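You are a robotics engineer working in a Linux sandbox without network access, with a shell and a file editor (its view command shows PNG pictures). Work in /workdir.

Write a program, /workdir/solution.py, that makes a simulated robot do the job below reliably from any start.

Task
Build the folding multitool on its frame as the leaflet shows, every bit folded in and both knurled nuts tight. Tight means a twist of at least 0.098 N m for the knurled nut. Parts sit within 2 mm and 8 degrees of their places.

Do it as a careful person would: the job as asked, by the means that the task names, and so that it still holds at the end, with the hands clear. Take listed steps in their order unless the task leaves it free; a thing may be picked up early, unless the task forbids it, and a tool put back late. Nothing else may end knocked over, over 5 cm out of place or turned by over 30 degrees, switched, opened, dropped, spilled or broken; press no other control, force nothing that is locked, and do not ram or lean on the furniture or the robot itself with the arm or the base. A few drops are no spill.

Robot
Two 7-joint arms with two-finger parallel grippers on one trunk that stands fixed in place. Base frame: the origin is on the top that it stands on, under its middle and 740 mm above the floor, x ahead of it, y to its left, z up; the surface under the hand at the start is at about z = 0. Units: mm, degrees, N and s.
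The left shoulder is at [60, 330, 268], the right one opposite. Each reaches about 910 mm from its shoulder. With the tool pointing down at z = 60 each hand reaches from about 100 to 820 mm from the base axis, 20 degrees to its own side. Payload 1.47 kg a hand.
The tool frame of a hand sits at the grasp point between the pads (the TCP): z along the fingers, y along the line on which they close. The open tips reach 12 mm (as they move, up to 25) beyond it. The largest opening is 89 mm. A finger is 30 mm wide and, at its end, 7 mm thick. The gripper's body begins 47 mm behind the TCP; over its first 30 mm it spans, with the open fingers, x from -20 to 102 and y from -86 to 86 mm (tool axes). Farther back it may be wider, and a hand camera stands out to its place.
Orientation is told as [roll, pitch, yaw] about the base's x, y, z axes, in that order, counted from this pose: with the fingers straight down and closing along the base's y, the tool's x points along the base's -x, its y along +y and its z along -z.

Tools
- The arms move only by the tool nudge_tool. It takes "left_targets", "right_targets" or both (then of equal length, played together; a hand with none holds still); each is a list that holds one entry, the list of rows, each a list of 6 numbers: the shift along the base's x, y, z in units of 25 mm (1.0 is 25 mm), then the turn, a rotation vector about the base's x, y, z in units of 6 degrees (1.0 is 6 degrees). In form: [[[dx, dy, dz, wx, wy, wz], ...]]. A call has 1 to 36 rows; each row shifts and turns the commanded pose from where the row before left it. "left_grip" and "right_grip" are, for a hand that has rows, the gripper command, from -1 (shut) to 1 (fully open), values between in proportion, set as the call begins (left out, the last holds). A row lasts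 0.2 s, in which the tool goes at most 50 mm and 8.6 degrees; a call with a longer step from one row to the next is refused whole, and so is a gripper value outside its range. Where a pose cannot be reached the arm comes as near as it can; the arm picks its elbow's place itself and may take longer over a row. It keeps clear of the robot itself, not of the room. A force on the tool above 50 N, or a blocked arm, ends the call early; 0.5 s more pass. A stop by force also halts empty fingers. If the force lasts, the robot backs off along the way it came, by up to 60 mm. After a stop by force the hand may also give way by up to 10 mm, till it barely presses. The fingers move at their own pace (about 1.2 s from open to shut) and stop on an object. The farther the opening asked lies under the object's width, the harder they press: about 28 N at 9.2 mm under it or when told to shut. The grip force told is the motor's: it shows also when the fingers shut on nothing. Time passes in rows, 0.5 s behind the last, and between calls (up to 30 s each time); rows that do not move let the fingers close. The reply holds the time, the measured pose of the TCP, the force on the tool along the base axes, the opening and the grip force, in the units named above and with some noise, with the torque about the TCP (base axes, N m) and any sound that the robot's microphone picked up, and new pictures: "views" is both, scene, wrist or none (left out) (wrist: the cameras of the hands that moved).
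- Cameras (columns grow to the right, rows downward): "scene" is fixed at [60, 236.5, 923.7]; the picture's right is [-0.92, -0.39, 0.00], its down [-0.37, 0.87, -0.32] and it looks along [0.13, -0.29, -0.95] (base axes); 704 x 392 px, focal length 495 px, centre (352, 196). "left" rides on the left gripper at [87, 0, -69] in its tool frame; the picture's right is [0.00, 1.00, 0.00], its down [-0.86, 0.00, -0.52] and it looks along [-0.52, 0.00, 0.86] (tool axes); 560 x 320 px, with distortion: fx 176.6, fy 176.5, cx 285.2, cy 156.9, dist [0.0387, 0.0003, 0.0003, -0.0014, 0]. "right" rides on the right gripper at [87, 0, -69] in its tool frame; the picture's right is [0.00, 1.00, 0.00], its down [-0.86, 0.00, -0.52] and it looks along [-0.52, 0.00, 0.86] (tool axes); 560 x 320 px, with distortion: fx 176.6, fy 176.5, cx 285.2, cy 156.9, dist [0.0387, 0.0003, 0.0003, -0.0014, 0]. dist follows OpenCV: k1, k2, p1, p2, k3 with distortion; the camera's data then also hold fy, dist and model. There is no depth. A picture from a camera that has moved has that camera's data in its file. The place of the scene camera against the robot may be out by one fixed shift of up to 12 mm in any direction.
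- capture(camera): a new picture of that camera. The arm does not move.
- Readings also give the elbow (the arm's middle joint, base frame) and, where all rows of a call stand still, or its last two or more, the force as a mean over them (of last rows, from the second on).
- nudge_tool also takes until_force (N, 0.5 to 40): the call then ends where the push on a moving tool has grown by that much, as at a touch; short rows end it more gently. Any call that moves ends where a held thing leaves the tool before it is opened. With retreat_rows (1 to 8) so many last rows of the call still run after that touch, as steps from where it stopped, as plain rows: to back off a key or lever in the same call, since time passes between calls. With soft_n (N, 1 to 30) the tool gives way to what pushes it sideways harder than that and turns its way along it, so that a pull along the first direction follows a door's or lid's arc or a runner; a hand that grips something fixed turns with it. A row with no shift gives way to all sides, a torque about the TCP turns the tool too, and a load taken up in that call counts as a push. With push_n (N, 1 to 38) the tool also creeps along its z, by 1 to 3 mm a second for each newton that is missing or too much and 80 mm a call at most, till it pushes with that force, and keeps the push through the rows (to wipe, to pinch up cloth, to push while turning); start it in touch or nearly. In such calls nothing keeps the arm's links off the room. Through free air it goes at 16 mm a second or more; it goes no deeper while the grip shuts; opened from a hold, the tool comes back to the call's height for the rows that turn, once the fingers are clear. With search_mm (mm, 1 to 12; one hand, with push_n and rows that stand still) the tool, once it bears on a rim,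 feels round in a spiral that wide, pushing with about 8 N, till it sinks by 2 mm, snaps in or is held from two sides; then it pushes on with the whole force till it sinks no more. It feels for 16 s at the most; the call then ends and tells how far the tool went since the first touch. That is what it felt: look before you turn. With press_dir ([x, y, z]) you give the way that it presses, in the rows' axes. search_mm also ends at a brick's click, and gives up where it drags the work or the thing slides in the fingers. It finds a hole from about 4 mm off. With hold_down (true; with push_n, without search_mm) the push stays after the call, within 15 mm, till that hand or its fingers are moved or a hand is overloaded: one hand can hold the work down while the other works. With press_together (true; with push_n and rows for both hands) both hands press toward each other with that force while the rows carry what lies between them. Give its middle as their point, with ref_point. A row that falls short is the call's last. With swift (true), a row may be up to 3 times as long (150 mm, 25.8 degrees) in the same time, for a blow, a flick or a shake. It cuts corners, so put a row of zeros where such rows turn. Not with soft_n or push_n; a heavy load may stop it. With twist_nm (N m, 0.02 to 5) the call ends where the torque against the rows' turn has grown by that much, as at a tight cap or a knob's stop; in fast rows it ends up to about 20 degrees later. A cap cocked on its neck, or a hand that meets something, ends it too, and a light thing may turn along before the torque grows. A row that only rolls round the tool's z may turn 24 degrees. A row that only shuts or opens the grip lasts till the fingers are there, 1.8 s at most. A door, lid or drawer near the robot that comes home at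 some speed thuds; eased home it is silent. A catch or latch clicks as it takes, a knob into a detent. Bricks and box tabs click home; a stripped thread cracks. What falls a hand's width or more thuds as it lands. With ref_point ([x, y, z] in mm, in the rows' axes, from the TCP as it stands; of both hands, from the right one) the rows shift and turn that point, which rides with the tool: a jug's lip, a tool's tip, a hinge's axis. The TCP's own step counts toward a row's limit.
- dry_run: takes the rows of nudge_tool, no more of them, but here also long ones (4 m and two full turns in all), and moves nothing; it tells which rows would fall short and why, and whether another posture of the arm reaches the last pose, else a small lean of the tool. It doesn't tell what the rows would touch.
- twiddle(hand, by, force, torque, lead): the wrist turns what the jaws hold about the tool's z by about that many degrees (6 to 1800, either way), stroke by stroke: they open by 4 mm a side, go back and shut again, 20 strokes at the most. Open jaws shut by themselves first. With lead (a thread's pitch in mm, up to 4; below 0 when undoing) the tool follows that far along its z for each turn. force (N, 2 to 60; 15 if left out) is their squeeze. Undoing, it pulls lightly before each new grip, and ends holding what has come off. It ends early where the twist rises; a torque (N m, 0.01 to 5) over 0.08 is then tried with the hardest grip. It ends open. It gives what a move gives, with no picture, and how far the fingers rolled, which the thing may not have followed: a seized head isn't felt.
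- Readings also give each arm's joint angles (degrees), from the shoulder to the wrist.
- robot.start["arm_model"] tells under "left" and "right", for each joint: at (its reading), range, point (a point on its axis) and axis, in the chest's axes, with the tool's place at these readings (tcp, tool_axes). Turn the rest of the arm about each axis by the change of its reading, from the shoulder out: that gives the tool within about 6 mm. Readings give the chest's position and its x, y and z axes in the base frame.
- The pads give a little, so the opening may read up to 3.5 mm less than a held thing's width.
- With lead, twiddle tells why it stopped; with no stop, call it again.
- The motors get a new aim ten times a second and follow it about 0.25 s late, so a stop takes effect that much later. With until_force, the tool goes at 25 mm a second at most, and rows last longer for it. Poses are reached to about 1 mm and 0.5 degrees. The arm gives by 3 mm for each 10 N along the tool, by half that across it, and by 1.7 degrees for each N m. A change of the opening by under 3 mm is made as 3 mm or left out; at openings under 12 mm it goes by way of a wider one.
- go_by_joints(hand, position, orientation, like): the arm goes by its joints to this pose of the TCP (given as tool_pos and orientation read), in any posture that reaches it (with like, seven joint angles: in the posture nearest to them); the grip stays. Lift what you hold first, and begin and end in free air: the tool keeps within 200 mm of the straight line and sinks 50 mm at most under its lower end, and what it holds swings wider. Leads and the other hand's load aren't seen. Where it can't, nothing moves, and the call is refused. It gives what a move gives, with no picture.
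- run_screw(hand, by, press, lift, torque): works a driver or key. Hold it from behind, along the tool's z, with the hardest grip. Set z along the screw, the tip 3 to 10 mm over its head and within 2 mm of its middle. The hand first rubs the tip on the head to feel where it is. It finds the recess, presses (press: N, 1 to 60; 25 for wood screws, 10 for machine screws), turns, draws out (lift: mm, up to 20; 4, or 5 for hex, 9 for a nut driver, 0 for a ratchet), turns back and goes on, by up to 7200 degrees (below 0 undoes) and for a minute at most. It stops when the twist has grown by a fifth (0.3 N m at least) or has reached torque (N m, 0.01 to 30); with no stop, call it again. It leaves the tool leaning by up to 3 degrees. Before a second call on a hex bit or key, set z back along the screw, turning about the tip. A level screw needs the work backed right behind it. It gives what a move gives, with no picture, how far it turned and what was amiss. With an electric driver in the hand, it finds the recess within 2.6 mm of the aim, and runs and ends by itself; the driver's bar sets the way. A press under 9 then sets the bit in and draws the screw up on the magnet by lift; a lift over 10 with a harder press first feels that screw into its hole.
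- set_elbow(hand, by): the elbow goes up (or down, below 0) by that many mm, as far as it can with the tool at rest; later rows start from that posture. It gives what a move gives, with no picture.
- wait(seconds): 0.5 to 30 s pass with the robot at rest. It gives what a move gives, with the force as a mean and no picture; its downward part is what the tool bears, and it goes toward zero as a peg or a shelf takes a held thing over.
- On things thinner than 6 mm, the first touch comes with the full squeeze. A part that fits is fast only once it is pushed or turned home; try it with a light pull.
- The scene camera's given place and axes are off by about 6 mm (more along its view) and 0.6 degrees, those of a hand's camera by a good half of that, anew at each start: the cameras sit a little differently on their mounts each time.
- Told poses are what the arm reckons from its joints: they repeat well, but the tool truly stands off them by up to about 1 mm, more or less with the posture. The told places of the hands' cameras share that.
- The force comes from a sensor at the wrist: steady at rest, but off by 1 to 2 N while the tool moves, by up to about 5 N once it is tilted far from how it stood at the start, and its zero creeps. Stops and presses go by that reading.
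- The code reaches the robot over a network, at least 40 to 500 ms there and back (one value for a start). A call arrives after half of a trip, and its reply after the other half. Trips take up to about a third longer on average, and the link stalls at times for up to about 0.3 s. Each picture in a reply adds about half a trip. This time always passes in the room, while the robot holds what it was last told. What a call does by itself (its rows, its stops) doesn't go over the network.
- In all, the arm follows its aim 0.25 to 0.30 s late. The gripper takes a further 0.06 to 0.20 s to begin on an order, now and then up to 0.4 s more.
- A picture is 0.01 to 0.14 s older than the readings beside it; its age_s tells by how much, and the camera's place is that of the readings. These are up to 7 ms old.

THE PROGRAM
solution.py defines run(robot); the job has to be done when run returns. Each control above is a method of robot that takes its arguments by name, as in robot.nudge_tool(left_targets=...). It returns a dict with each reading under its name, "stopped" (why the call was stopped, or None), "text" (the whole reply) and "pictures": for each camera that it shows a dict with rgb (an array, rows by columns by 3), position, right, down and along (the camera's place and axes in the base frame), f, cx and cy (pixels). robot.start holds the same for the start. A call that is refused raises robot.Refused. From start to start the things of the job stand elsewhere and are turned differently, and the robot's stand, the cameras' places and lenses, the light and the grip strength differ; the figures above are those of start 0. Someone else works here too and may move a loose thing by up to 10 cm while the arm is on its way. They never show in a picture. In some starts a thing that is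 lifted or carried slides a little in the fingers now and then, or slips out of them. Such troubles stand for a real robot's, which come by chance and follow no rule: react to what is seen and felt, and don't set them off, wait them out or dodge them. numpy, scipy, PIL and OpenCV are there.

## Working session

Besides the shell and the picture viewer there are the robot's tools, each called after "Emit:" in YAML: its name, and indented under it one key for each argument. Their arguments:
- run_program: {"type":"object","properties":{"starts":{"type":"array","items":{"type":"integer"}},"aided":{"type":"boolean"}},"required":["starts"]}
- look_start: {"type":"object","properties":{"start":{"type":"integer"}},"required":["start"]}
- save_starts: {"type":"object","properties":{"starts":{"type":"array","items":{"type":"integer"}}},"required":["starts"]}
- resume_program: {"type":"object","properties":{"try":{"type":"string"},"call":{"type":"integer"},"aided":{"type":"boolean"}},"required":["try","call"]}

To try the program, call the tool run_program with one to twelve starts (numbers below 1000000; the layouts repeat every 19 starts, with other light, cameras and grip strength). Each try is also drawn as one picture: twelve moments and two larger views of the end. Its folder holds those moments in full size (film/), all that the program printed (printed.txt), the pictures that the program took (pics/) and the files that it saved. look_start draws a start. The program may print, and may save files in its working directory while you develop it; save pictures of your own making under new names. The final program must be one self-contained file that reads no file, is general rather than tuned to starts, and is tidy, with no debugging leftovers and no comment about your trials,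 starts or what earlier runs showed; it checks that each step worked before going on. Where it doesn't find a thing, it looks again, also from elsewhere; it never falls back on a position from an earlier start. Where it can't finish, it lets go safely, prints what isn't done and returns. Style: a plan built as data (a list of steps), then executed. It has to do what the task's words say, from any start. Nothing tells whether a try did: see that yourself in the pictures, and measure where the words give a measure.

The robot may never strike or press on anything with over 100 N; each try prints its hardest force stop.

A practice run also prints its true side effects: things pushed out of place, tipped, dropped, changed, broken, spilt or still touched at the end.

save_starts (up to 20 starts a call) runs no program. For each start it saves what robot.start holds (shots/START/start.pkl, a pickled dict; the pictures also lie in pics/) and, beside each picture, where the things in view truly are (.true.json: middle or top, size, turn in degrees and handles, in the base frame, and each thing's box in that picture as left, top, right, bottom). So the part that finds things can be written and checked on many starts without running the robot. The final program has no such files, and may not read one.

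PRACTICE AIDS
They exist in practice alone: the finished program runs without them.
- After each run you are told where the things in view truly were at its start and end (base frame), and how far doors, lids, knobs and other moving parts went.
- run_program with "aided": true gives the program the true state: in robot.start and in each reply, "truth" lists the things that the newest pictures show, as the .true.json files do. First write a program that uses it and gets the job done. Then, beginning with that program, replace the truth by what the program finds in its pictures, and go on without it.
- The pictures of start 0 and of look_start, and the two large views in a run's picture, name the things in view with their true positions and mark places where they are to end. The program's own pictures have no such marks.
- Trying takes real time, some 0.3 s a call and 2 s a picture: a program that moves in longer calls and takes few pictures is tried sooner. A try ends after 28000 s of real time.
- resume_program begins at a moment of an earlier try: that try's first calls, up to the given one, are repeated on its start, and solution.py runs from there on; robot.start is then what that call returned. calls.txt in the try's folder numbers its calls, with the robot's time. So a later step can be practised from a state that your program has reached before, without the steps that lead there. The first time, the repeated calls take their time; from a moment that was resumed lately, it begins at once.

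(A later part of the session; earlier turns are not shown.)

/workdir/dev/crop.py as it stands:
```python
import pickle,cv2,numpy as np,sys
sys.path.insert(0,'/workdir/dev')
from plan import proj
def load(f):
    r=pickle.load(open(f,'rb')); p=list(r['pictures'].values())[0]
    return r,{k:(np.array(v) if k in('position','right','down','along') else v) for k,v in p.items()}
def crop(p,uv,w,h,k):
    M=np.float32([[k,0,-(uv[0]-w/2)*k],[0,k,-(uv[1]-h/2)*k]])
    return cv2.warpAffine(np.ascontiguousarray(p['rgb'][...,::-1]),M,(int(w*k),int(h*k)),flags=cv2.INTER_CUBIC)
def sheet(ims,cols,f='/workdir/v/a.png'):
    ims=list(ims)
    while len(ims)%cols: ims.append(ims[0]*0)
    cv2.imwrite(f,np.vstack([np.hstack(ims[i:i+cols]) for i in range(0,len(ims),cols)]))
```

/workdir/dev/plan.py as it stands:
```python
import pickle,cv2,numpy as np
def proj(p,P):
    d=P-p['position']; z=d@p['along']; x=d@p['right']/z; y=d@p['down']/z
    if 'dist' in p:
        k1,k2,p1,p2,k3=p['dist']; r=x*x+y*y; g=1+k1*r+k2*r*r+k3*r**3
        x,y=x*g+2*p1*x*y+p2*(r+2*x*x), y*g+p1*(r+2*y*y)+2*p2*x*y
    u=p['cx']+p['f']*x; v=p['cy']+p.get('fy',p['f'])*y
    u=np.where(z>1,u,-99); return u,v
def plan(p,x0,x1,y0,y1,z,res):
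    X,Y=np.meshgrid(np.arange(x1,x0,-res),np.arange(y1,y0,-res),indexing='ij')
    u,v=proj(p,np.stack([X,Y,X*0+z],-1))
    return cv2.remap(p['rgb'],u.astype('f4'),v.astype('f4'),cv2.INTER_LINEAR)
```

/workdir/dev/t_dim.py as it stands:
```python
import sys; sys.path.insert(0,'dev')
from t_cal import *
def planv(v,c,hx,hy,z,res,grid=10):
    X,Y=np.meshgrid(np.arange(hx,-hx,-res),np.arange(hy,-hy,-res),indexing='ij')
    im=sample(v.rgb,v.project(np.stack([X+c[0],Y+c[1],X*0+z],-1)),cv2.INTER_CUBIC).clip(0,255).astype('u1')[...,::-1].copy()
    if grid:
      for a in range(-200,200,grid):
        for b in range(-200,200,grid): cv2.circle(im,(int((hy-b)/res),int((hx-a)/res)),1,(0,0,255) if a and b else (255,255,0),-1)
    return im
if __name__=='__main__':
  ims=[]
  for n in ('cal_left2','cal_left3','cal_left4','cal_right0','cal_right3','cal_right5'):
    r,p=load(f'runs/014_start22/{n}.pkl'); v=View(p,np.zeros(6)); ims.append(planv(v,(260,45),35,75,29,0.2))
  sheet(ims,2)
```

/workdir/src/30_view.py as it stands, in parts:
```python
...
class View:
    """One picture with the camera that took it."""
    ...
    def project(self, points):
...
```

View /workdir/start0/pics/000_scene.png

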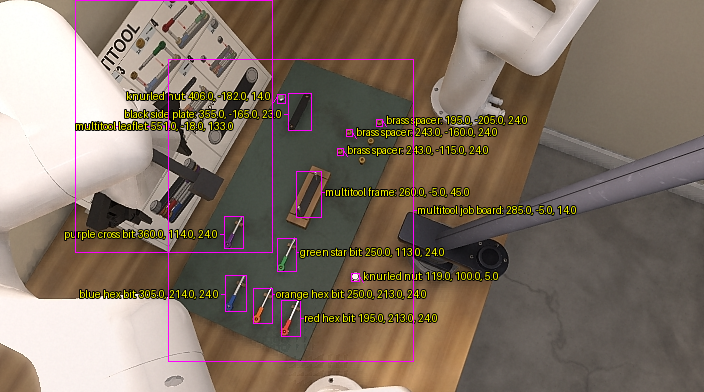

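```bash
cd /workdir; cat dev/exp3.py; cat dev/t_col.py; cat runs/014_start19/log.txt | cut -c1-150 | head -40; python3 - <<'E'
import pickle
r=pickle.load(open('runs/014_start19/svR0.pkl','rb'))
for t in r['truth']: print(t)
E
```

```text
def park(h):
    h.move(h.pose.at_height(max(h.pose.tip[2],85)),Pose([330,h.side*470,170],h.side*135)); h.rep('park')
    try: h.read(h.robot.set_elbow(hand=h.name,by=300)); h.rep('elbow %s'%h.reply[h.name+'_elbow'])
    except Exception as e: print(e,file=LOG)
def over(xy,yaw,z=76,d=87): return Pose([*(np.array(xy)+d*heading(yaw)[:2]),z],yaw)
def go(h,p,name):
    t=h.can(p)
    if 'every row' not in t: print(name,t,file=LOG); return
    h.move(p,gap=89 if 'sv' in name else 24,still=1); h.rep(name); h.shot(name)
def run(robot):
    L,R=Hand(robot,'left'),Hand(robot,'right')
    F=np.array(tr(robot.start,'frame')[0]['centre'][:2]); nuts=[t['centre'] for t in tr(robot.start,'nut')]
    L.move(L.pose.at_height(330)); park(L)
    for i,y in enumerate((-330,-150,30)): go(R,over([290,y],-90,170),'svR%d'%i)
    for h in (R,L):
        s=h.side
        if h is L:
            for i,y in enumerate((190,0)): go(L,over([290,y],90,170),'svL%d'%i)
        for i,(yaw,z,c) in enumerate([(90,72,(0,-37*s)),(90,72,(0,37*s)),(90,72,(0,-75*s)),(180,72,(0,0)),(180,130,(50,0)),(270,130,(0,90*s)),(270,72,(0,37*s))]):
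            go(h,over(F+c,yaw*s,z),'cal_%s%d'%(h.name,i))
        if h is R:
            go(R,over(F+[95,-100],-90),'plate')
            go(R,over(F+[-40,-100],-90),'spacers')
            for i,n in enumerate(nuts):
                go(R,over(n[:2],-90,85,87 if n[1]>-380 else 40),'nut%d'%i)
        else:
            go(L,over(F+[-10,205],90),'orange'); go(L,over(F+[-10,105],90),'green'); go(L,over(F+[100,105],90),'purple')
        park(h)
import sys; sys.path.insert(0,'dev')
from t_dim import *
cal=pickle.load(open('dev/cal.pkl','rb'))
eyes=dict(blue=(45,245),green=(-10,145),red=(-65,245),purple=(100,145),orange=(-10,245))
sp=[(-17,-110),(-17,-155),(-65,-110),(-65,-155),(-65,-200)]
D={}; boards=[]
for d in sorted(glob.glob('runs/014_start*')):
  for f in sorted(glob.glob(d+'/*.pkl')):
    r,p=load(f); h=list(r['pictures'])[0]
    if (d[-2:],h)==('22','left'): continue
    m,o,yaw=cal[d,h]; v=View(p,m); F=lifted(o,0)
    def col(pts):
        pts=np.array(pts,float); px=v.project(pts); ok=v.shows(px)&(px[:,1]<175)&(apart(pts,v.camera.origin)<300)
        return sample(v.rgb,px)[ok]
    g=np.array([(x,y,9) for x in range(-100,150,10) for y in range(-270,270,10)])+F
    b=col(g)
    if len(b)<30: continue
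    b=np.median(b,0); boards.append(b)
    def add(n,pts):
        c=col(pts)
        if len(c)==len(pts): D.setdefault(n,[]).append(np.median(c,0)/b)
    for n,e in eyes.items():
        add(n,[F+[e[0],e[1]-k,26] for k in(10,13,16,19)]); add('shaft',[F+[e[0],e[1]-k,26] for k in(30,35,40)])
    for e in sp: add('brass',[F+[*e,26]+4.3*heading(a) for a in range(0,360,45)])
    for k in(-20,20): add('plate',[F+[95+i,-160+k,25] for i in(-3,0,3)]); add('holder',[F+[14,k+i,29] for i in(-3,0,3)])
    for t in r['truth']:
        if 'nut' in t['name']: add('nut',[np.array(t['centre'])+[0,0,3]+3.5*heading(a) for a in range(0,360,60)])
    for e in [(-130,0),(-130,100),(0,-300),(50,300)]: add('table',[F+[*e,0]])
    for e in [(80,0),(-80,0),(30,-200),(130,200),(50,100),(30,-90)]: add('board',[F+[*e,9]])
boards=np.array(boards); print('board',np.percentile(boards,[2,50,98],axis=0), np.percentile(np.log(boards[:,[0,2]]/boards[:,1:2]),[0,2,50,98,100],axis=0))
im=np.zeros((800,1600,3),'u1')+255
cols=dict(blue=(255,0,0),green=(0,160,0),red=(0,0,255),purple=(200,0,160),orange=(0,130,255),brass=(0,200,200),plate=(0,0,0),holder=(60,100,140),nut=(200,200,0),table=(160,190,220),board=(90,110,60),shaft=(190,190,190))
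for n,c in D.items():
    c=np.array(c)*[88,110,100]; hsv=cv2.cvtColor(c[None].astype('f4'),cv2.COLOR_RGB2HSV)[0]
    H=wrap(hsv[:,0]-np.median(hsv[:,0]))+np.median(hsv[:,0])
    print(n.ljust(7),len(c),'H',np.percentile(H,[1,10,50,90,99]).round(),'S',np.percentile(hsv[:,1],[1,10,50,90,99]),'V',np.percentile(hsv[:,2],[1,10,50,90,99]).round())
    for k,(h,s,V) in zip(c,hsv):
        cv2.circle(im,(int(400+390*s*np.cos(np.radians(h))),int(400-390*s*np.sin(np.radians(h)))),2,cols[n],-1)
        if 10<h<70: cv2.circle(im,(int(800+(h-10)*13),int(800-800*s)),2,cols[n],-1)
cv2.imwrite('v/a.png',im)
left park tip [328.8 470.2 170.4] yaw 135.3 [-0.1 -0. ] F [0.1, 0.0, 0.6] M [0.01, 0.0, -0.01] gap 88.7 0.0 t 5.4 J [ -2 -34 -23 151 -14  62 -60]  []
left elbow [-56.1, 321.0, 542.1] tip [329.  469.9 170.5] yaw 135.1 [0. 0.] F [0.2, 0.2, 0.2] M [-0.02, 0.04, 0.0] gap 88.7 0.0 t 6.6 J [-11 -33 -15 15
right svR0 tip [ 289.  -417.6  169.9] yaw -90.1 [ 0.2 -0.1] F [0.2, 0.2, -0.1] M [-0.03, 0.04, 0.0] gap 88.7 0.1 t 10.2 J [ 26 -60 -39 158 -34  78 -78
right svR1 tip [ 290.1 -236.6  169.8] yaw -90.1 [-0.2  0.2] F [0.4, -0.1, 0.0] M [0.0, 0.06, 0.0] gap 88.7 0.1 t 12.8 J [ 44 -48 -20 159 -16  68 -53] 
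right svR2 tip [290.  -57.2 169.3] yaw -90.1 [-0.2  0.2] F [0.2, 0.1, -0.1] M [-0.02, 0.03, -0.01] gap 88.7 0.0 t 15.4 J [ 57 -20  -7 142  -3  58 -38]
right cal_right0 tip [260.4 -56.   72.7] yaw -89.6 [ 0.2 -0.5] F [0.5, 0.4, -0.1] M [-0.06, 0.06, 0.0] gap 24.1 0.0 t 17.5 J [ 58 -12  -4 154  -2  38 
right cal_right1 tip [ 260.  -128.4   71.3] yaw -90.2 [-0.1  0.3] F [0.0, 0.3, -0.1] M [-0.04, -0.01, 0.0] gap 24.1 0.0 t 19.4 J [ 55 -24 -11 164  -7 
right cal_right2 tip [260.4 -16.1  72.1] yaw -90.2 [ 0.1 -0.1] F [0.2, 0.0, -0.2] M [0.0, 0.02, -0.01] gap 24.1 0.0 t 21.6 J [ 62  -6  -4 148  -1  38 
right cal_right3 tip [173.1  -6.2  72.7] yaw -179.6 [-0.1 -0.1] F [0.4, 0.1, 0.2] M [-0.03, 0.06, -0.01] gap 24.1 0.1 t 25.6 J [ 58 -12  14 153   4  3
right cal_right4 tip [222.5  -5.1 130.3] yaw -180.1 [0. 0.] F [0.6, 0.0, 0.0] M [0.0, 0.08, 0.0] gap 24.1 0.0 t 27.4 J [ 57 -15   6 145   2  50  62]  
right cal_right5 tip [259.7  -7.8 129.9] yaw -270.0 [ 0.2 -0. ] F [0.3, 0.2, -0.2] M [-0.04, 0.05, 0.0] gap 24.1 0.1 t 31.4 J [ 43 -12  15 142   4  49
right cal_right6 tip [259.6  45.5  71.8] yaw -269.8 [ 0.  -0.1] F [0.4, -0.1, 0.0] M [0.01, 0.06, 0.0] gap 24.1 0.1 t 33.2 J [ 43   4  19 137  -2  40 
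right plate tip [ 353.9 -191.4   77.3] yaw -90.0 [0.2 0.4] F [0.6, 0.2, 0.2] M [-0.03, 0.09, 0.0] gap 24.1 0.0 t 40.1 J [ 42 -16 -18 156  -7  40 -60] 
right spacers tip [ 221.  -191.8   75.4] yaw -90.1 [ 0.1 -0.5] F [0.3, 0.2, 0.1] M [-0.04, 0.04, -0.01] gap 24.1 0.0 t 42.5 J [ 45 -47  -6 177  -6  50
right nut0 tip [117.6  13.1  84.6] yaw -90.1 [-0.2  0.4] F [0.4, -0.1, 0.0] M [0.01, 0.06, 0.0] gap 24.1 0.1 t 45.4 J [ 63 -12  18 151   6  41 -14]  [
right nut1 tip [ 406.5 -270.5   84.9] yaw -90.0 [ 0.  -0.2] F [0.4, 0.1, -0.4] M [-0.01, 0.04, 0.0] gap 24.1 0.0 t 49.2 J [ 36 -13 -27 151  -9  41 -73
right park tip [ 330.7 -468.5  170.6] yaw -134.8 [-0.2 -0.2] F [0.3, -0.1, -0.1] M [0.01, 0.03, -0.01] gap 24.1 0.2 t 52.5 J [  8 -37 -32 151 -21  64 
right elbow [-53.0, -313.9, 543.0] tip [ 330.7 -468.5  170.3] yaw -134.8 [-0.1 -0.1] F [0.2, 0.3, -0.3] M [-0.05, 0.03, 0.0] gap 24.1 0.0 t 53.9 J [-1
left svL0 tip [290.4 276.9 169.5] yaw 89.9 [ 0.1 -0.2] F [0.1, -0.2, 0.2] M [0.04, 0.02, 0.01] gap 88.7 0.1 t 56.2 J [ 13 -49   0 161   0  68 -77]  []
left svL1 tip [289.7  86.8 170.1] yaw 90.0 [0.1 0.2] F [-0.1, -0.2, 0.1] M [0.04, -0.01, 0.0] gap 88.7 0.0 t 58.8 J [ 24 -26  20 146  10  59 -52]  []
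left cal_left0 tip [259.9  45.7  72.3] yaw 90.1 [-0.1  0.1] F [0.3, -0.3, 0.4] M [0.05, 0.03, 0.0] gap 23.5 0.1 t 60.8 J [ 26 -12  30 152  10  39 -42]
left cal_left1 tip [259.8 118.5  71.7] yaw 90.1 [-0.3  0.1] F [0.2, 0.1, 0.2] M [-0.01, 0.03, 0.01] gap 23.5 0.0 t 62.8 J [ 27 -24  22 163  14  40 -54
left cal_left2 tip [260.1   7.3  71.8] yaw 89.6 [ 0.2 -0.3] F [0.3, 0.2, 0.0] M [-0.04, 0.06, 0.0] gap 23.5 0.0 t 64.9 J [ 26  -5  33 146   4  38 -35]
left cal_left3 tip [173.7  -5.1  71.7] yaw 180.2 [-0.1 -0. ] F [0.1, 0.1, 0.2] M [0.0, 0.0, 0.01] gap 23.5 0.1 t 68.8 J [ 22 -14  51 151  17  40  59] 
left cal_left4 tip [223.4  -5.  130.9] yaw 180.2 [-0.1 -0. ] F [0.1, 0.0, 0.0] M [0.01, 0.03, 0.0] gap 23.5 0.0 t 70.8 J [ 19 -18  44 143  16  51  52]
left cal_left5 tip [259.7  -2.5 129.6] yaw 269.8 [-0.1  0.2] F [0.0, -0.2, 0.1] M [0.04, 0.0, 0.01] gap 23.5 0.0 t 74.7 J [  0 -18  57 140  20  52 133
left cal_left6 tip [260.3 -54.4  71.8] yaw 269.8 [ 0.2 -0.2] F [0.2, 0.0, 0.0] M [0.0, 0.03, 0.0] gap 23.5 0.0 t 76.6 J [ -3  12  66 134 -17  42 165] 
left orange tip [250.5 286.   76. ] yaw 90.1 [ 0.2 -0.2] F [0.0, -0.1, 0.2] M [0.03, 0.01, 0.0] gap 23.5 0.0 t 83.5 J [ 17 -54  -6 179  -6  54 -73]  [
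left green tip [250.1 186.4  75.7] yaw 89.7 [-0.  -0.1] F [0.3, 0.1, -0.1] M [0.01, 0.05, 0.0] gap 23.5 0.1 t 85.6 J [ 32 -38   7 172   6  46 -57]  []
left purple tip [359.9 188.1  76. ] yaw 90.1 [-0.1  0.3] F [0.1, 0.1, 0.2] M [0.0, 0.02, 0.0] gap 23.5 0.0 t 87.7 J [ 24 -14   1 155   1  39 -65]  []
left park tip [331.  468.  170.7] yaw 135.2 [-0.1 -0.1] F [0.3, 0.1, 0.4] M [-0.01, 0.05, 0.01] gap 23.5 0.1 t 91.3 J [ -6 -33 -19 151 -12  61 -62]  [
left elbow [-38.1, 283.9, 545.0] tip [330.9 467.9 170.5] yaw 135.2 [-0.1 -0.1] F [0.2, 0.0, 0.3] M [0.01, 0.04, 0.0] gap 23.5 0.0 t 92.7 J [-26 -31  -
{'name': 'blue hex bit', 'centre': [305.0, 214.0, 24.0], 'size': [67.0, 14.0, 5.0], 'yaw': -90.0, 'tilt': 0, 'foot_top_z': [21.0, 26.0]}
{'name': 'brass spacer', 'centre': [195.0, -115.0, 24.0], 'size': [12.0, 12.0, 5.0], 'yaw': -90.0, 'tilt': 0, 'foot_top_z': [21.0, 26.0]}
{'name': 'green star bit', 'centre': [250.0, 113.0, 24.0], 'size': [67.0, 14.0, 5.0], 'yaw': -90.0, 'tilt': 0, 'foot_top_z': [21.0, 26.0]}
{'name': 'brass spacer', 'centre': [195.0, -160.0, 24.0], 'size': [12.0, 12.0, 5.0], 'yaw': -90.0, 'tilt': 0, 'foot_top_z': [21.0, 26.0]}
{'name': 'red hex bit', 'centre': [195.0, 213.0, 24.0], 'size': [67.0, 14.0, 5.0], 'yaw': -90.0, 'tilt': 0, 'foot_top_z': [21.0, 26.0]}
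{'name': 'brass spacer', 'centre': [195.0, -205.0, 24.0], 'size': [12.0, 12.0, 5.0], 'yaw': -90.0, 'tilt': 0, 'foot_top_z': [21.0, 26.0]}
{'name': 'purple cross bit', 'centre': [360.0, 114.0, 24.0], 'size': [67.0, 14.0, 5.0], 'yaw': -90.0, 'tilt': 0, 'foot_top_z': [21.0, 26.0]}
{'name': 'brass spacer', 'centre': [243.0, -115.0, 24.0], 'size': [12.0, 12.0, 5.0], 'yaw': -90.0, 'tilt': 0, 'foot_top_z': [21.0, 26.0]}
{'name': 'orange hex bit', 'centre': [250.0, 213.0, 24.0], 'size': [67.0, 14.0, 5.0], 'yaw': -90.0, 'tilt': 0, 'foot_top_z': [21.0, 26.0]}
{'name': 'brass spacer', 'centre': [243.0, -160.0, 24.0], 'size': [12.0, 12.0, 5.0], 'yaw': -90.0, 'tilt': 0, 'foot_top_z': [21.0, 26.0]}
{'name': 'black side plate', 'centre': [355.0, -165.0, 23.0], 'size': [90.0, 16.0, 4.0], 'yaw': -90.0, 'tilt': 0, 'foot_top_z': [21.0, 25.0]}
{'name': 'knurled nut', 'centre': [119.0, 100.0, 5.0], 'size': [16.0, 16.0, 10.0], 'yaw': -78.0, 'tilt': 0, 'foot_top_z': [0.0, 11.0]}
{'name': 'knurled nut', 'centre': [406.0, -182.0, 14.0], 'size': [16.0, 16.0, 10.0], 'yaw': -155.0, 'tilt': 0, 'foot_top_z': [9.0, 20.0]}
{'name': 'multitool frame', 'centre': [260.0, -5.0, 45.0], 'size': [90.0, 16.0, 40.0], 'yaw': -90.0, 'tilt': 0, 'foot_top_z': [25.0, 65.0]}
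```

```bash
cd /workdir; python3 - <<'E'
import sys; sys.path.insert(0,'dev')
from crop import *
ims=[]
for n in ('svR0','svR1','svR2','svL0','svL1','orange'):
    r,p=load(f'runs/014_start19/{n}.pkl'); ims.append(np.ascontiguousarray(p['rgb'][...,::-1]))
sheet(ims,2)
E
```

```text
(no output)
```

View /workdir/v/a.png

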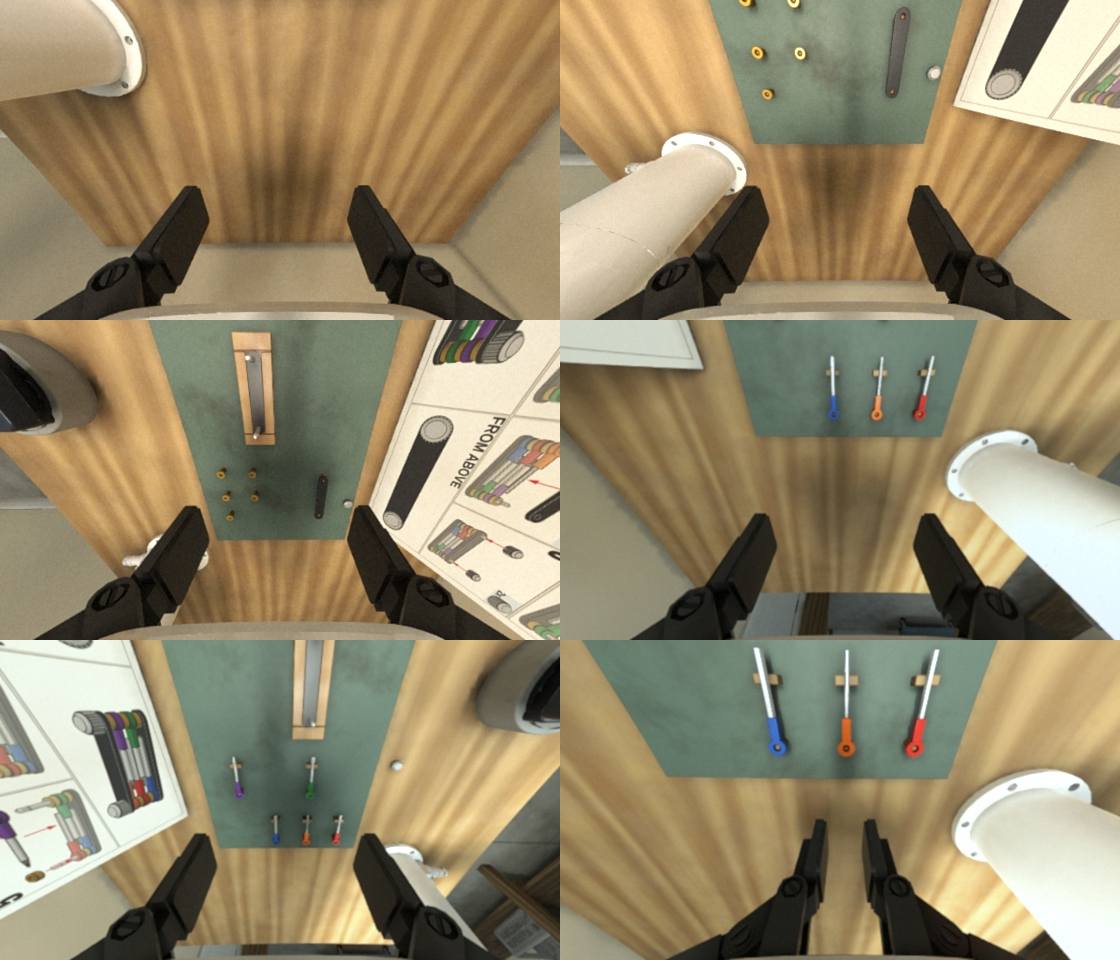

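```bash
cd /workdir; cat > dev/t_a.py <<'E'
import sys; sys.path.insert(0,'dev')
from t_dim import *
cal=pickle.load(open('dev/cal.pkl','rb'))
ims=[]
d='runs/012_start2'
for n,h in (('spacer_0_above','right'),('spacer_0_grasp','right'),('spacer_0_stage','right'),('blue_above','left'),('plate_above','right'),('plate_0_stage','right'),('nut_above','right'),('nut_0_stage','right'),('spacer_3_after','right'),('red_0_stage','left')):
    r,p=load(f'{d}/{n}.pkl')
    c=(285,50) if 'above' in n or 'after' in n else (285,185)
    if n.startswith('red'): c=(285,70)
    ims.append(crop(p,c,70,100,4))
sheet(ims,5)
E
python3 dev/t_a.py; grep -E "settled|enter|down|grasp" runs/012_start2/log.txt | cut -c1-110 | head -24; ls v
```

```text
left grasp 4 tip [354.6 267.   19.3] yaw 270.1 [ 0.  -0.4] F [-0.2, -0.2, 0.0] M [0.02, -0.01, 0.0] gap 6.7 27
left settled 0 tip [309.9  58.9  68. ] yaw 270.2 [-0.   0.1] F [-0.1, -0.1, -0.3] M [0.01, -0.01, -0.01] gap 6
left enter tip [309.8  58.9  55.2] yaw 270.2 [-0.   0.1] F [0.2, -0.1, -0.3] M [0.0, 0.03, -0.01] gap 6.7 28.1
left down tip [309.8  58.7  29.2] yaw 270.2 [-0.   0.1] F [0.4, 0.1, -0.3] M [-0.01, 0.03, 0.0] gap 6.7 27.6 t
right grasp 4 tip [293.2 -64.9  19.6] yaw -89.9 [-0.1 -0.1] F [0.2, -0.1, -0.1] M [0.01, 0.02, 0.0] gap 12.0 2
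right settled 4 tip [310.4   8.3  65.8] yaw -90.0 [-0.1 -0. ] F [0.1, 0.0, -0.3] M [0.01, 0.01, 0.01] gap 12.0
right enter tip [310.    8.2  54.4] yaw -90.0 [-0.2 -0. ] F [0.1, -0.1, -0.2] M [0.01, 0.01, 0.0] gap 12.0 28.
right down tip [310.4   8.3  29.1] yaw -90.0 [-0.1 -0. ] F [0.2, 0.1, -0.3] M [-0.02, 0.02, 0.0] gap 12.0 27.5
left grasp 4 tip [299.6 166.9  20.1] yaw 269.8 [0.3 0.3] F [0.1, 0.1, 0.0] M [-0.02, 0.03, -0.01] gap 6.7 27.2
left settled 4 tip [309.2  30.9  67.3] yaw 89.8 [0.  0.2] F [-0.2, -0.1, -0.2] M [0.02, -0.02, -0.03] gap 6.7 
left enter tip [309.9  30.8  55.3] yaw 89.8 [0.1 0.2] F [0.2, -0.2, -0.3] M [0.03, 0.05, -0.01] gap 6.7 27.4 t
left down tip [309.6  30.6  35.1] yaw 89.8 [0.  0.1] F [0.7, -0.4, -0.1] M [0.03, 0.03, 0.0] gap 6.7 28.2 t 18
right grasp 4 tip [ 292.6 -109.6   20.1] yaw -89.9 [0. 0.] F [0.2, -0.1, -0.2] M [0.02, 0.0, 0.01] gap 12.0 28
right settled 4 tip [310.2  81.6  66.9] yaw -90.0 [0.1 0. ] F [0.1, 0.0, -0.4] M [0.0, 0.0, 0.0] gap 12.0 27.7
right enter tip [309.7  82.   54.8] yaw -90.0 [0. 0.] F [0.0, 0.1, -0.2] M [0.0, -0.02, 0.0] gap 12.0 28.2 t 2
right down tip [309.8  81.5  34.5] yaw -90.0 [0. 0.] F [0.0, 0.2, -0.3] M [0.01, 0.02, 0.0] gap 12.0 27.7 t 22
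left grasp 1 tip [245.7 267.1  20. ] yaw 270.1 [0.2 0.1] F [0.0, -0.2, -0.2] M [0.03, 0.03, 0.0] gap 6.7 28.1 
left settled 2 tip [309.9  58.9  65.7] yaw 270.0 [0. 0.] F [0.2, -0.3, -0.3] M [0.04, 0.05, -0.01] gap 6.7 27.
left enter tip [309.6  59.2  55.6] yaw 270.0 [0. 0.] F [0.1, -0.1, -0.4] M [0.01, 0.03, -0.01] gap 6.7 27.4 t 
left down tip [309.9  59.   38.7] yaw 270.0 [0. 0.] F [0.1, -0.2, -0.2] M [0.02, 0.02, -0.01] gap 6.7 28.3 t 2
right grasp 4 tip [244.7 -64.5  20.1] yaw -89.8 [-0.1  0.4] F [0.0, -0.2, -0.2] M [0.04, 0.0, 0.0] gap 12.0 27
right settled 4 tip [310.1   8.6  66.8] yaw -90.1 [ 0.2 -0. ] F [0.0, -0.1, -0.4] M [0.02, -0.02, 0.0] gap 12.
right enter tip [310.4   8.1  54.7] yaw -90.1 [ 0.2 -0. ] F [0.0, 0.1, -0.1] M [0.02, -0.01, 0.01] gap 12.0 27
right down tip [310.    8.3  39.5] yaw -90.0 [0.2 0. ] F [0.0, -0.1, -0.2] M [0.01, -0.01, 0.0] gap 12.0 28.5 
a.png
b.png
sc0.png
sc12.png
sc18.png
sc6.png
```

View /workdir/v/a.png

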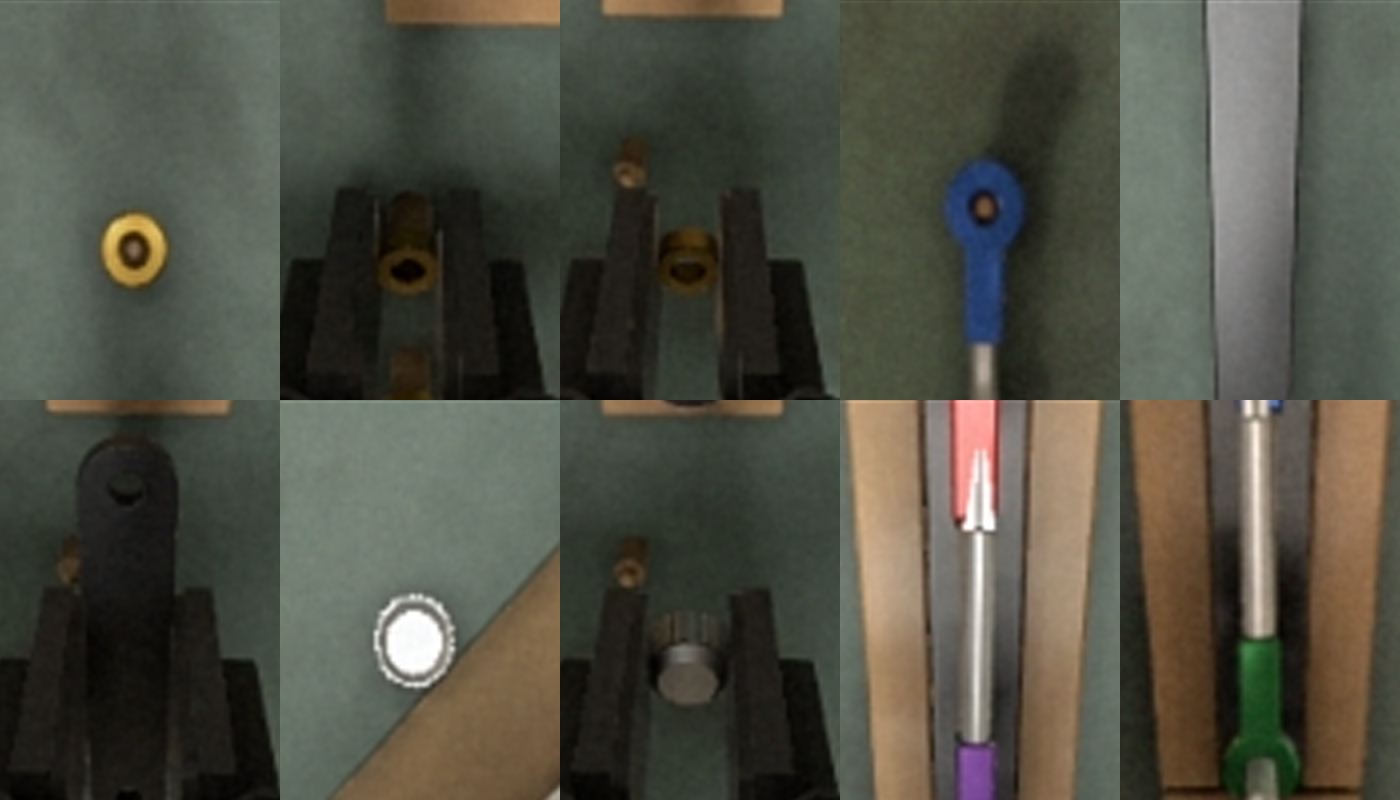

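```bash
cd /workdir; cat > dev/t_a.py <<'E'
import sys; sys.path.insert(0,'dev')
from t_dim import *
cal=pickle.load(open('dev/cal.pkl','rb'))
ims=[]
for d,h,n in (('runs/012_start2','right','nut_grasp'),('runs/012_start13','right','nut_grasp'),('runs/012_start13','right','nut_0_stage'),('runs/012_start14','right','nut_0_stage')):
    try: r,p=load(f'{d}/{n}.pkl')
    except: continue
    print(r['state']['right_tool_pos'],[t for t in r['truth'] if 'nut' in t['name']])
    im=crop(p,(285,190),40,50,8); ims.append((255*(im/255.)**0.6).astype('u1'))
for d in ('runs/014_start23','runs/014_start25'):
  for f in sorted(glob.glob(d+'/*.pkl')):
    r,p=load(f); h=list(r['pictures'])[0]; v=View(p,cal[d,h][0])
    for t in r['truth']:
        if 'nut' in t['name'] and t['tilt']>90:
            c=np.array(t['centre']); dist=np.linalg.norm(c-v.camera.origin)
            if dist<215: print(f,dist,c-v.camera.origin); ims.append(crop(p,v.project(c),32,40,10))
sheet(ims[:12],4)
E
python3 dev/t_a.py
```

```text
[461.2, 44.6, 34.9] [{'name': 'knurled nut', 'centre': [461.0, 45.0, 14.0], 'size': [16.0, 16.0, 10.0], 'yaw': -86.0, 'tilt': 0, 'foot_top_z': [9.0, 20.0]}, {'name': 'knurled nut', 'centre': [205.0, -31.0, 14.0], 'size': [16.0, 16.0, 10.0], 'yaw': 86.0, 'tilt': 0, 'foot_top_z': [9.0, 20.0]}]
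[442.3, -144.8, 34.5] [{'name': 'knurled nut', 'centre': [442.0, -145.0, 14.0], 'size': [16.0, 16.0, 10.0], 'yaw': -52.0, 'tilt': 0, 'foot_top_z': [9.0, 20.0]}, {'name': 'knurled nut', 'centre': [168.0, -220.0, 5.0], 'size': [16.0, 16.0, 10.0], 'yaw': -157.0, 'tilt': 0, 'foot_top_z': [0.0, 11.0]}]
[309.9, 9.1, 97.4] [{'name': 'knurled nut', 'centre': [310.0, 9.0, 77.0], 'size': [16.0, 16.0, 10.0], 'yaw': -97.0, 'tilt': 0, 'foot_top_z': [72.0, 82.0]}, {'name': 'knurled nut', 'centre': [168.0, -220.0, 5.0], 'size': [16.0, 16.0, 10.0], 'yaw': -157.0, 'tilt': 0, 'foot_top_z': [0.0, 11.0]}]
[259.7, -142.0, 96.9] [{'name': 'knurled nut', 'centre': [293.0, -201.0, 14.0], 'size': [16.0, 16.0, 10.0], 'yaw': 137.0, 'tilt': 0, 'foot_top_z': [9.0, 20.0]}, {'name': 'knurled nut', 'centre': [260.0, -142.0, 76.0], 'size': [16.0, 16.0, 10.0], 'yaw': -27.0, 'tilt': 0, 'foot_top_z': [71.0, 81.0]}]
runs/014_start23/cal_right2.pkl 209.5149394128875 [-134.21   23.5  -159.16]
runs/014_start23/green.pkl 206.9080057034509 [-126.22  -14.27 -163.33]
runs/014_start23/nut0.pkl 171.68037007835906 [  -0.81    3.09 -171.65]
```

View /workdir/v/a.png

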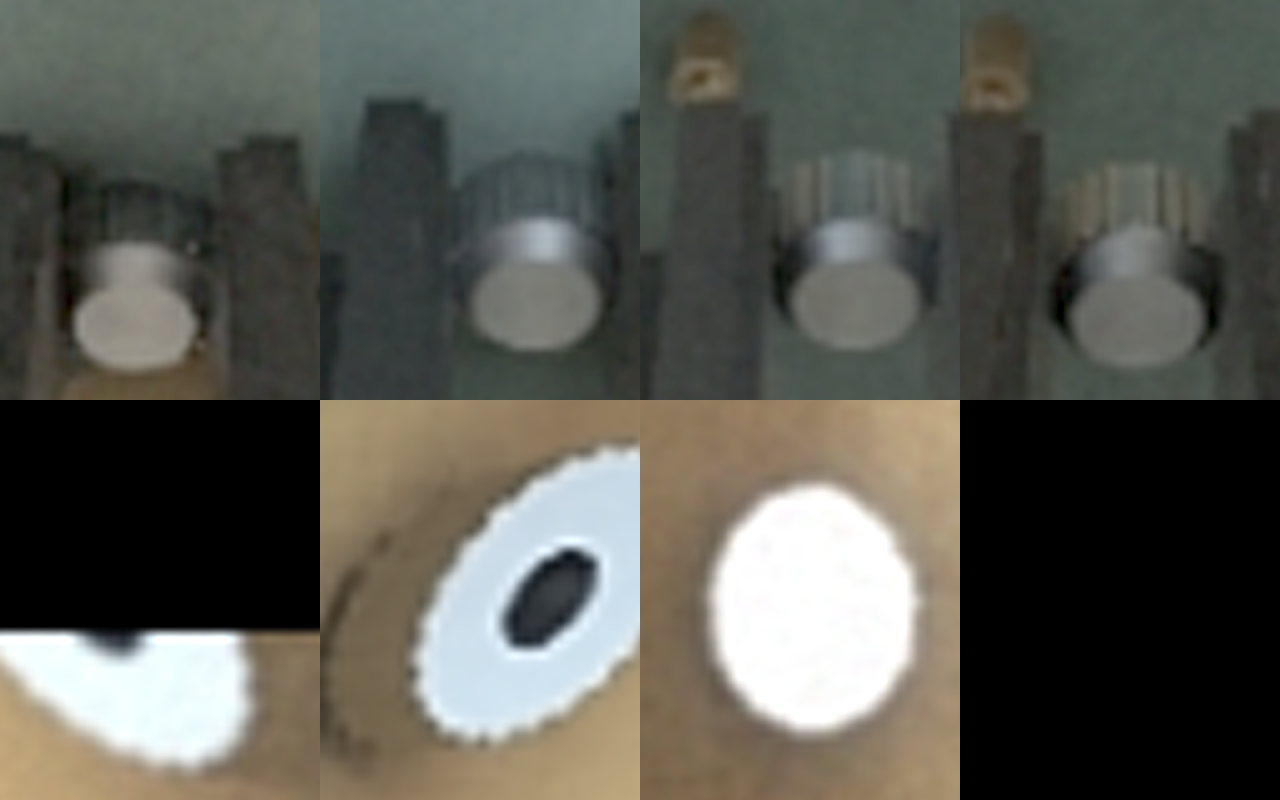

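```bash
cd /workdir; sed -i 's/\[88,110,100\]/[96,110,100]/' dev/t_col.py; python3 dev/t_col.py
```

```text
board [[ 62.23  68.19  59.33]
 [ 91.22 102.33  89.49]
 [120.51 133.33 117.74]] [[-0.23 -0.24]
 [-0.22 -0.21]
 [-0.11 -0.14]
 [ 0.01 -0.04]
 [ 0.06 -0.03]]
holder  328 H [28. 29. 32. 36. 42.] S [0.27 0.31 0.43 0.5  0.54] V [ 90. 108. 147. 204. 217.]
table   219 H [30. 32. 34. 40. 52.] S [0.28 0.35 0.4  0.44 0.49] V [ 88. 130. 172. 202. 255.]
board   604 H [ 88. 122. 141. 153. 166.] S [0.09 0.11 0.13 0.18 0.23] V [ 47.  77. 111. 135. 159.]
green   91 H [130. 132. 134. 136. 137.] S [0.5  0.57 0.6  0.63 0.64] V [ 77.  96. 140. 164. 248.]
shaft   355 H [-11.  28. 108. 229. 274.] S [0.   0.01 0.04 0.08 0.12] V [122. 159. 203. 246. 275.]
purple  45 H [273. 275. 277. 279. 286.] S [0.43 0.5  0.55 0.56 0.57] V [131. 142. 156. 230. 242.]
nut     139 H [  2.  22. 170. 241. 353.] S [0.01 0.01 0.04 0.11 0.2 ] V [108. 142. 204. 263. 303.]
brass   479 H [38. 39. 41. 44. 67.] S [0.28 0.52 0.62 0.67 0.69] V [ 98. 124. 167. 221. 298.]
blue    48 H [218. 220. 221. 222. 222.] S [0.57 0.65 0.69 0.73 0.74] V [106. 137. 171. 222. 285.]
red     51 H [-1. -0.  3.  4.  4.] S [0.49 0.58 0.69 0.77 0.78] V [155. 192. 220. 250. 285.]
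orange  49 H [19. 20. 21. 25. 33.] S [0.38 0.64 0.8  0.84 0.86] V [149. 186. 222. 262. 324.]
plate   98 H [-97. -85.  24. 229. 255.] S [0.   0.01 0.03 0.07 0.1 ] V [37. 42. 52. 82. 96.]
```

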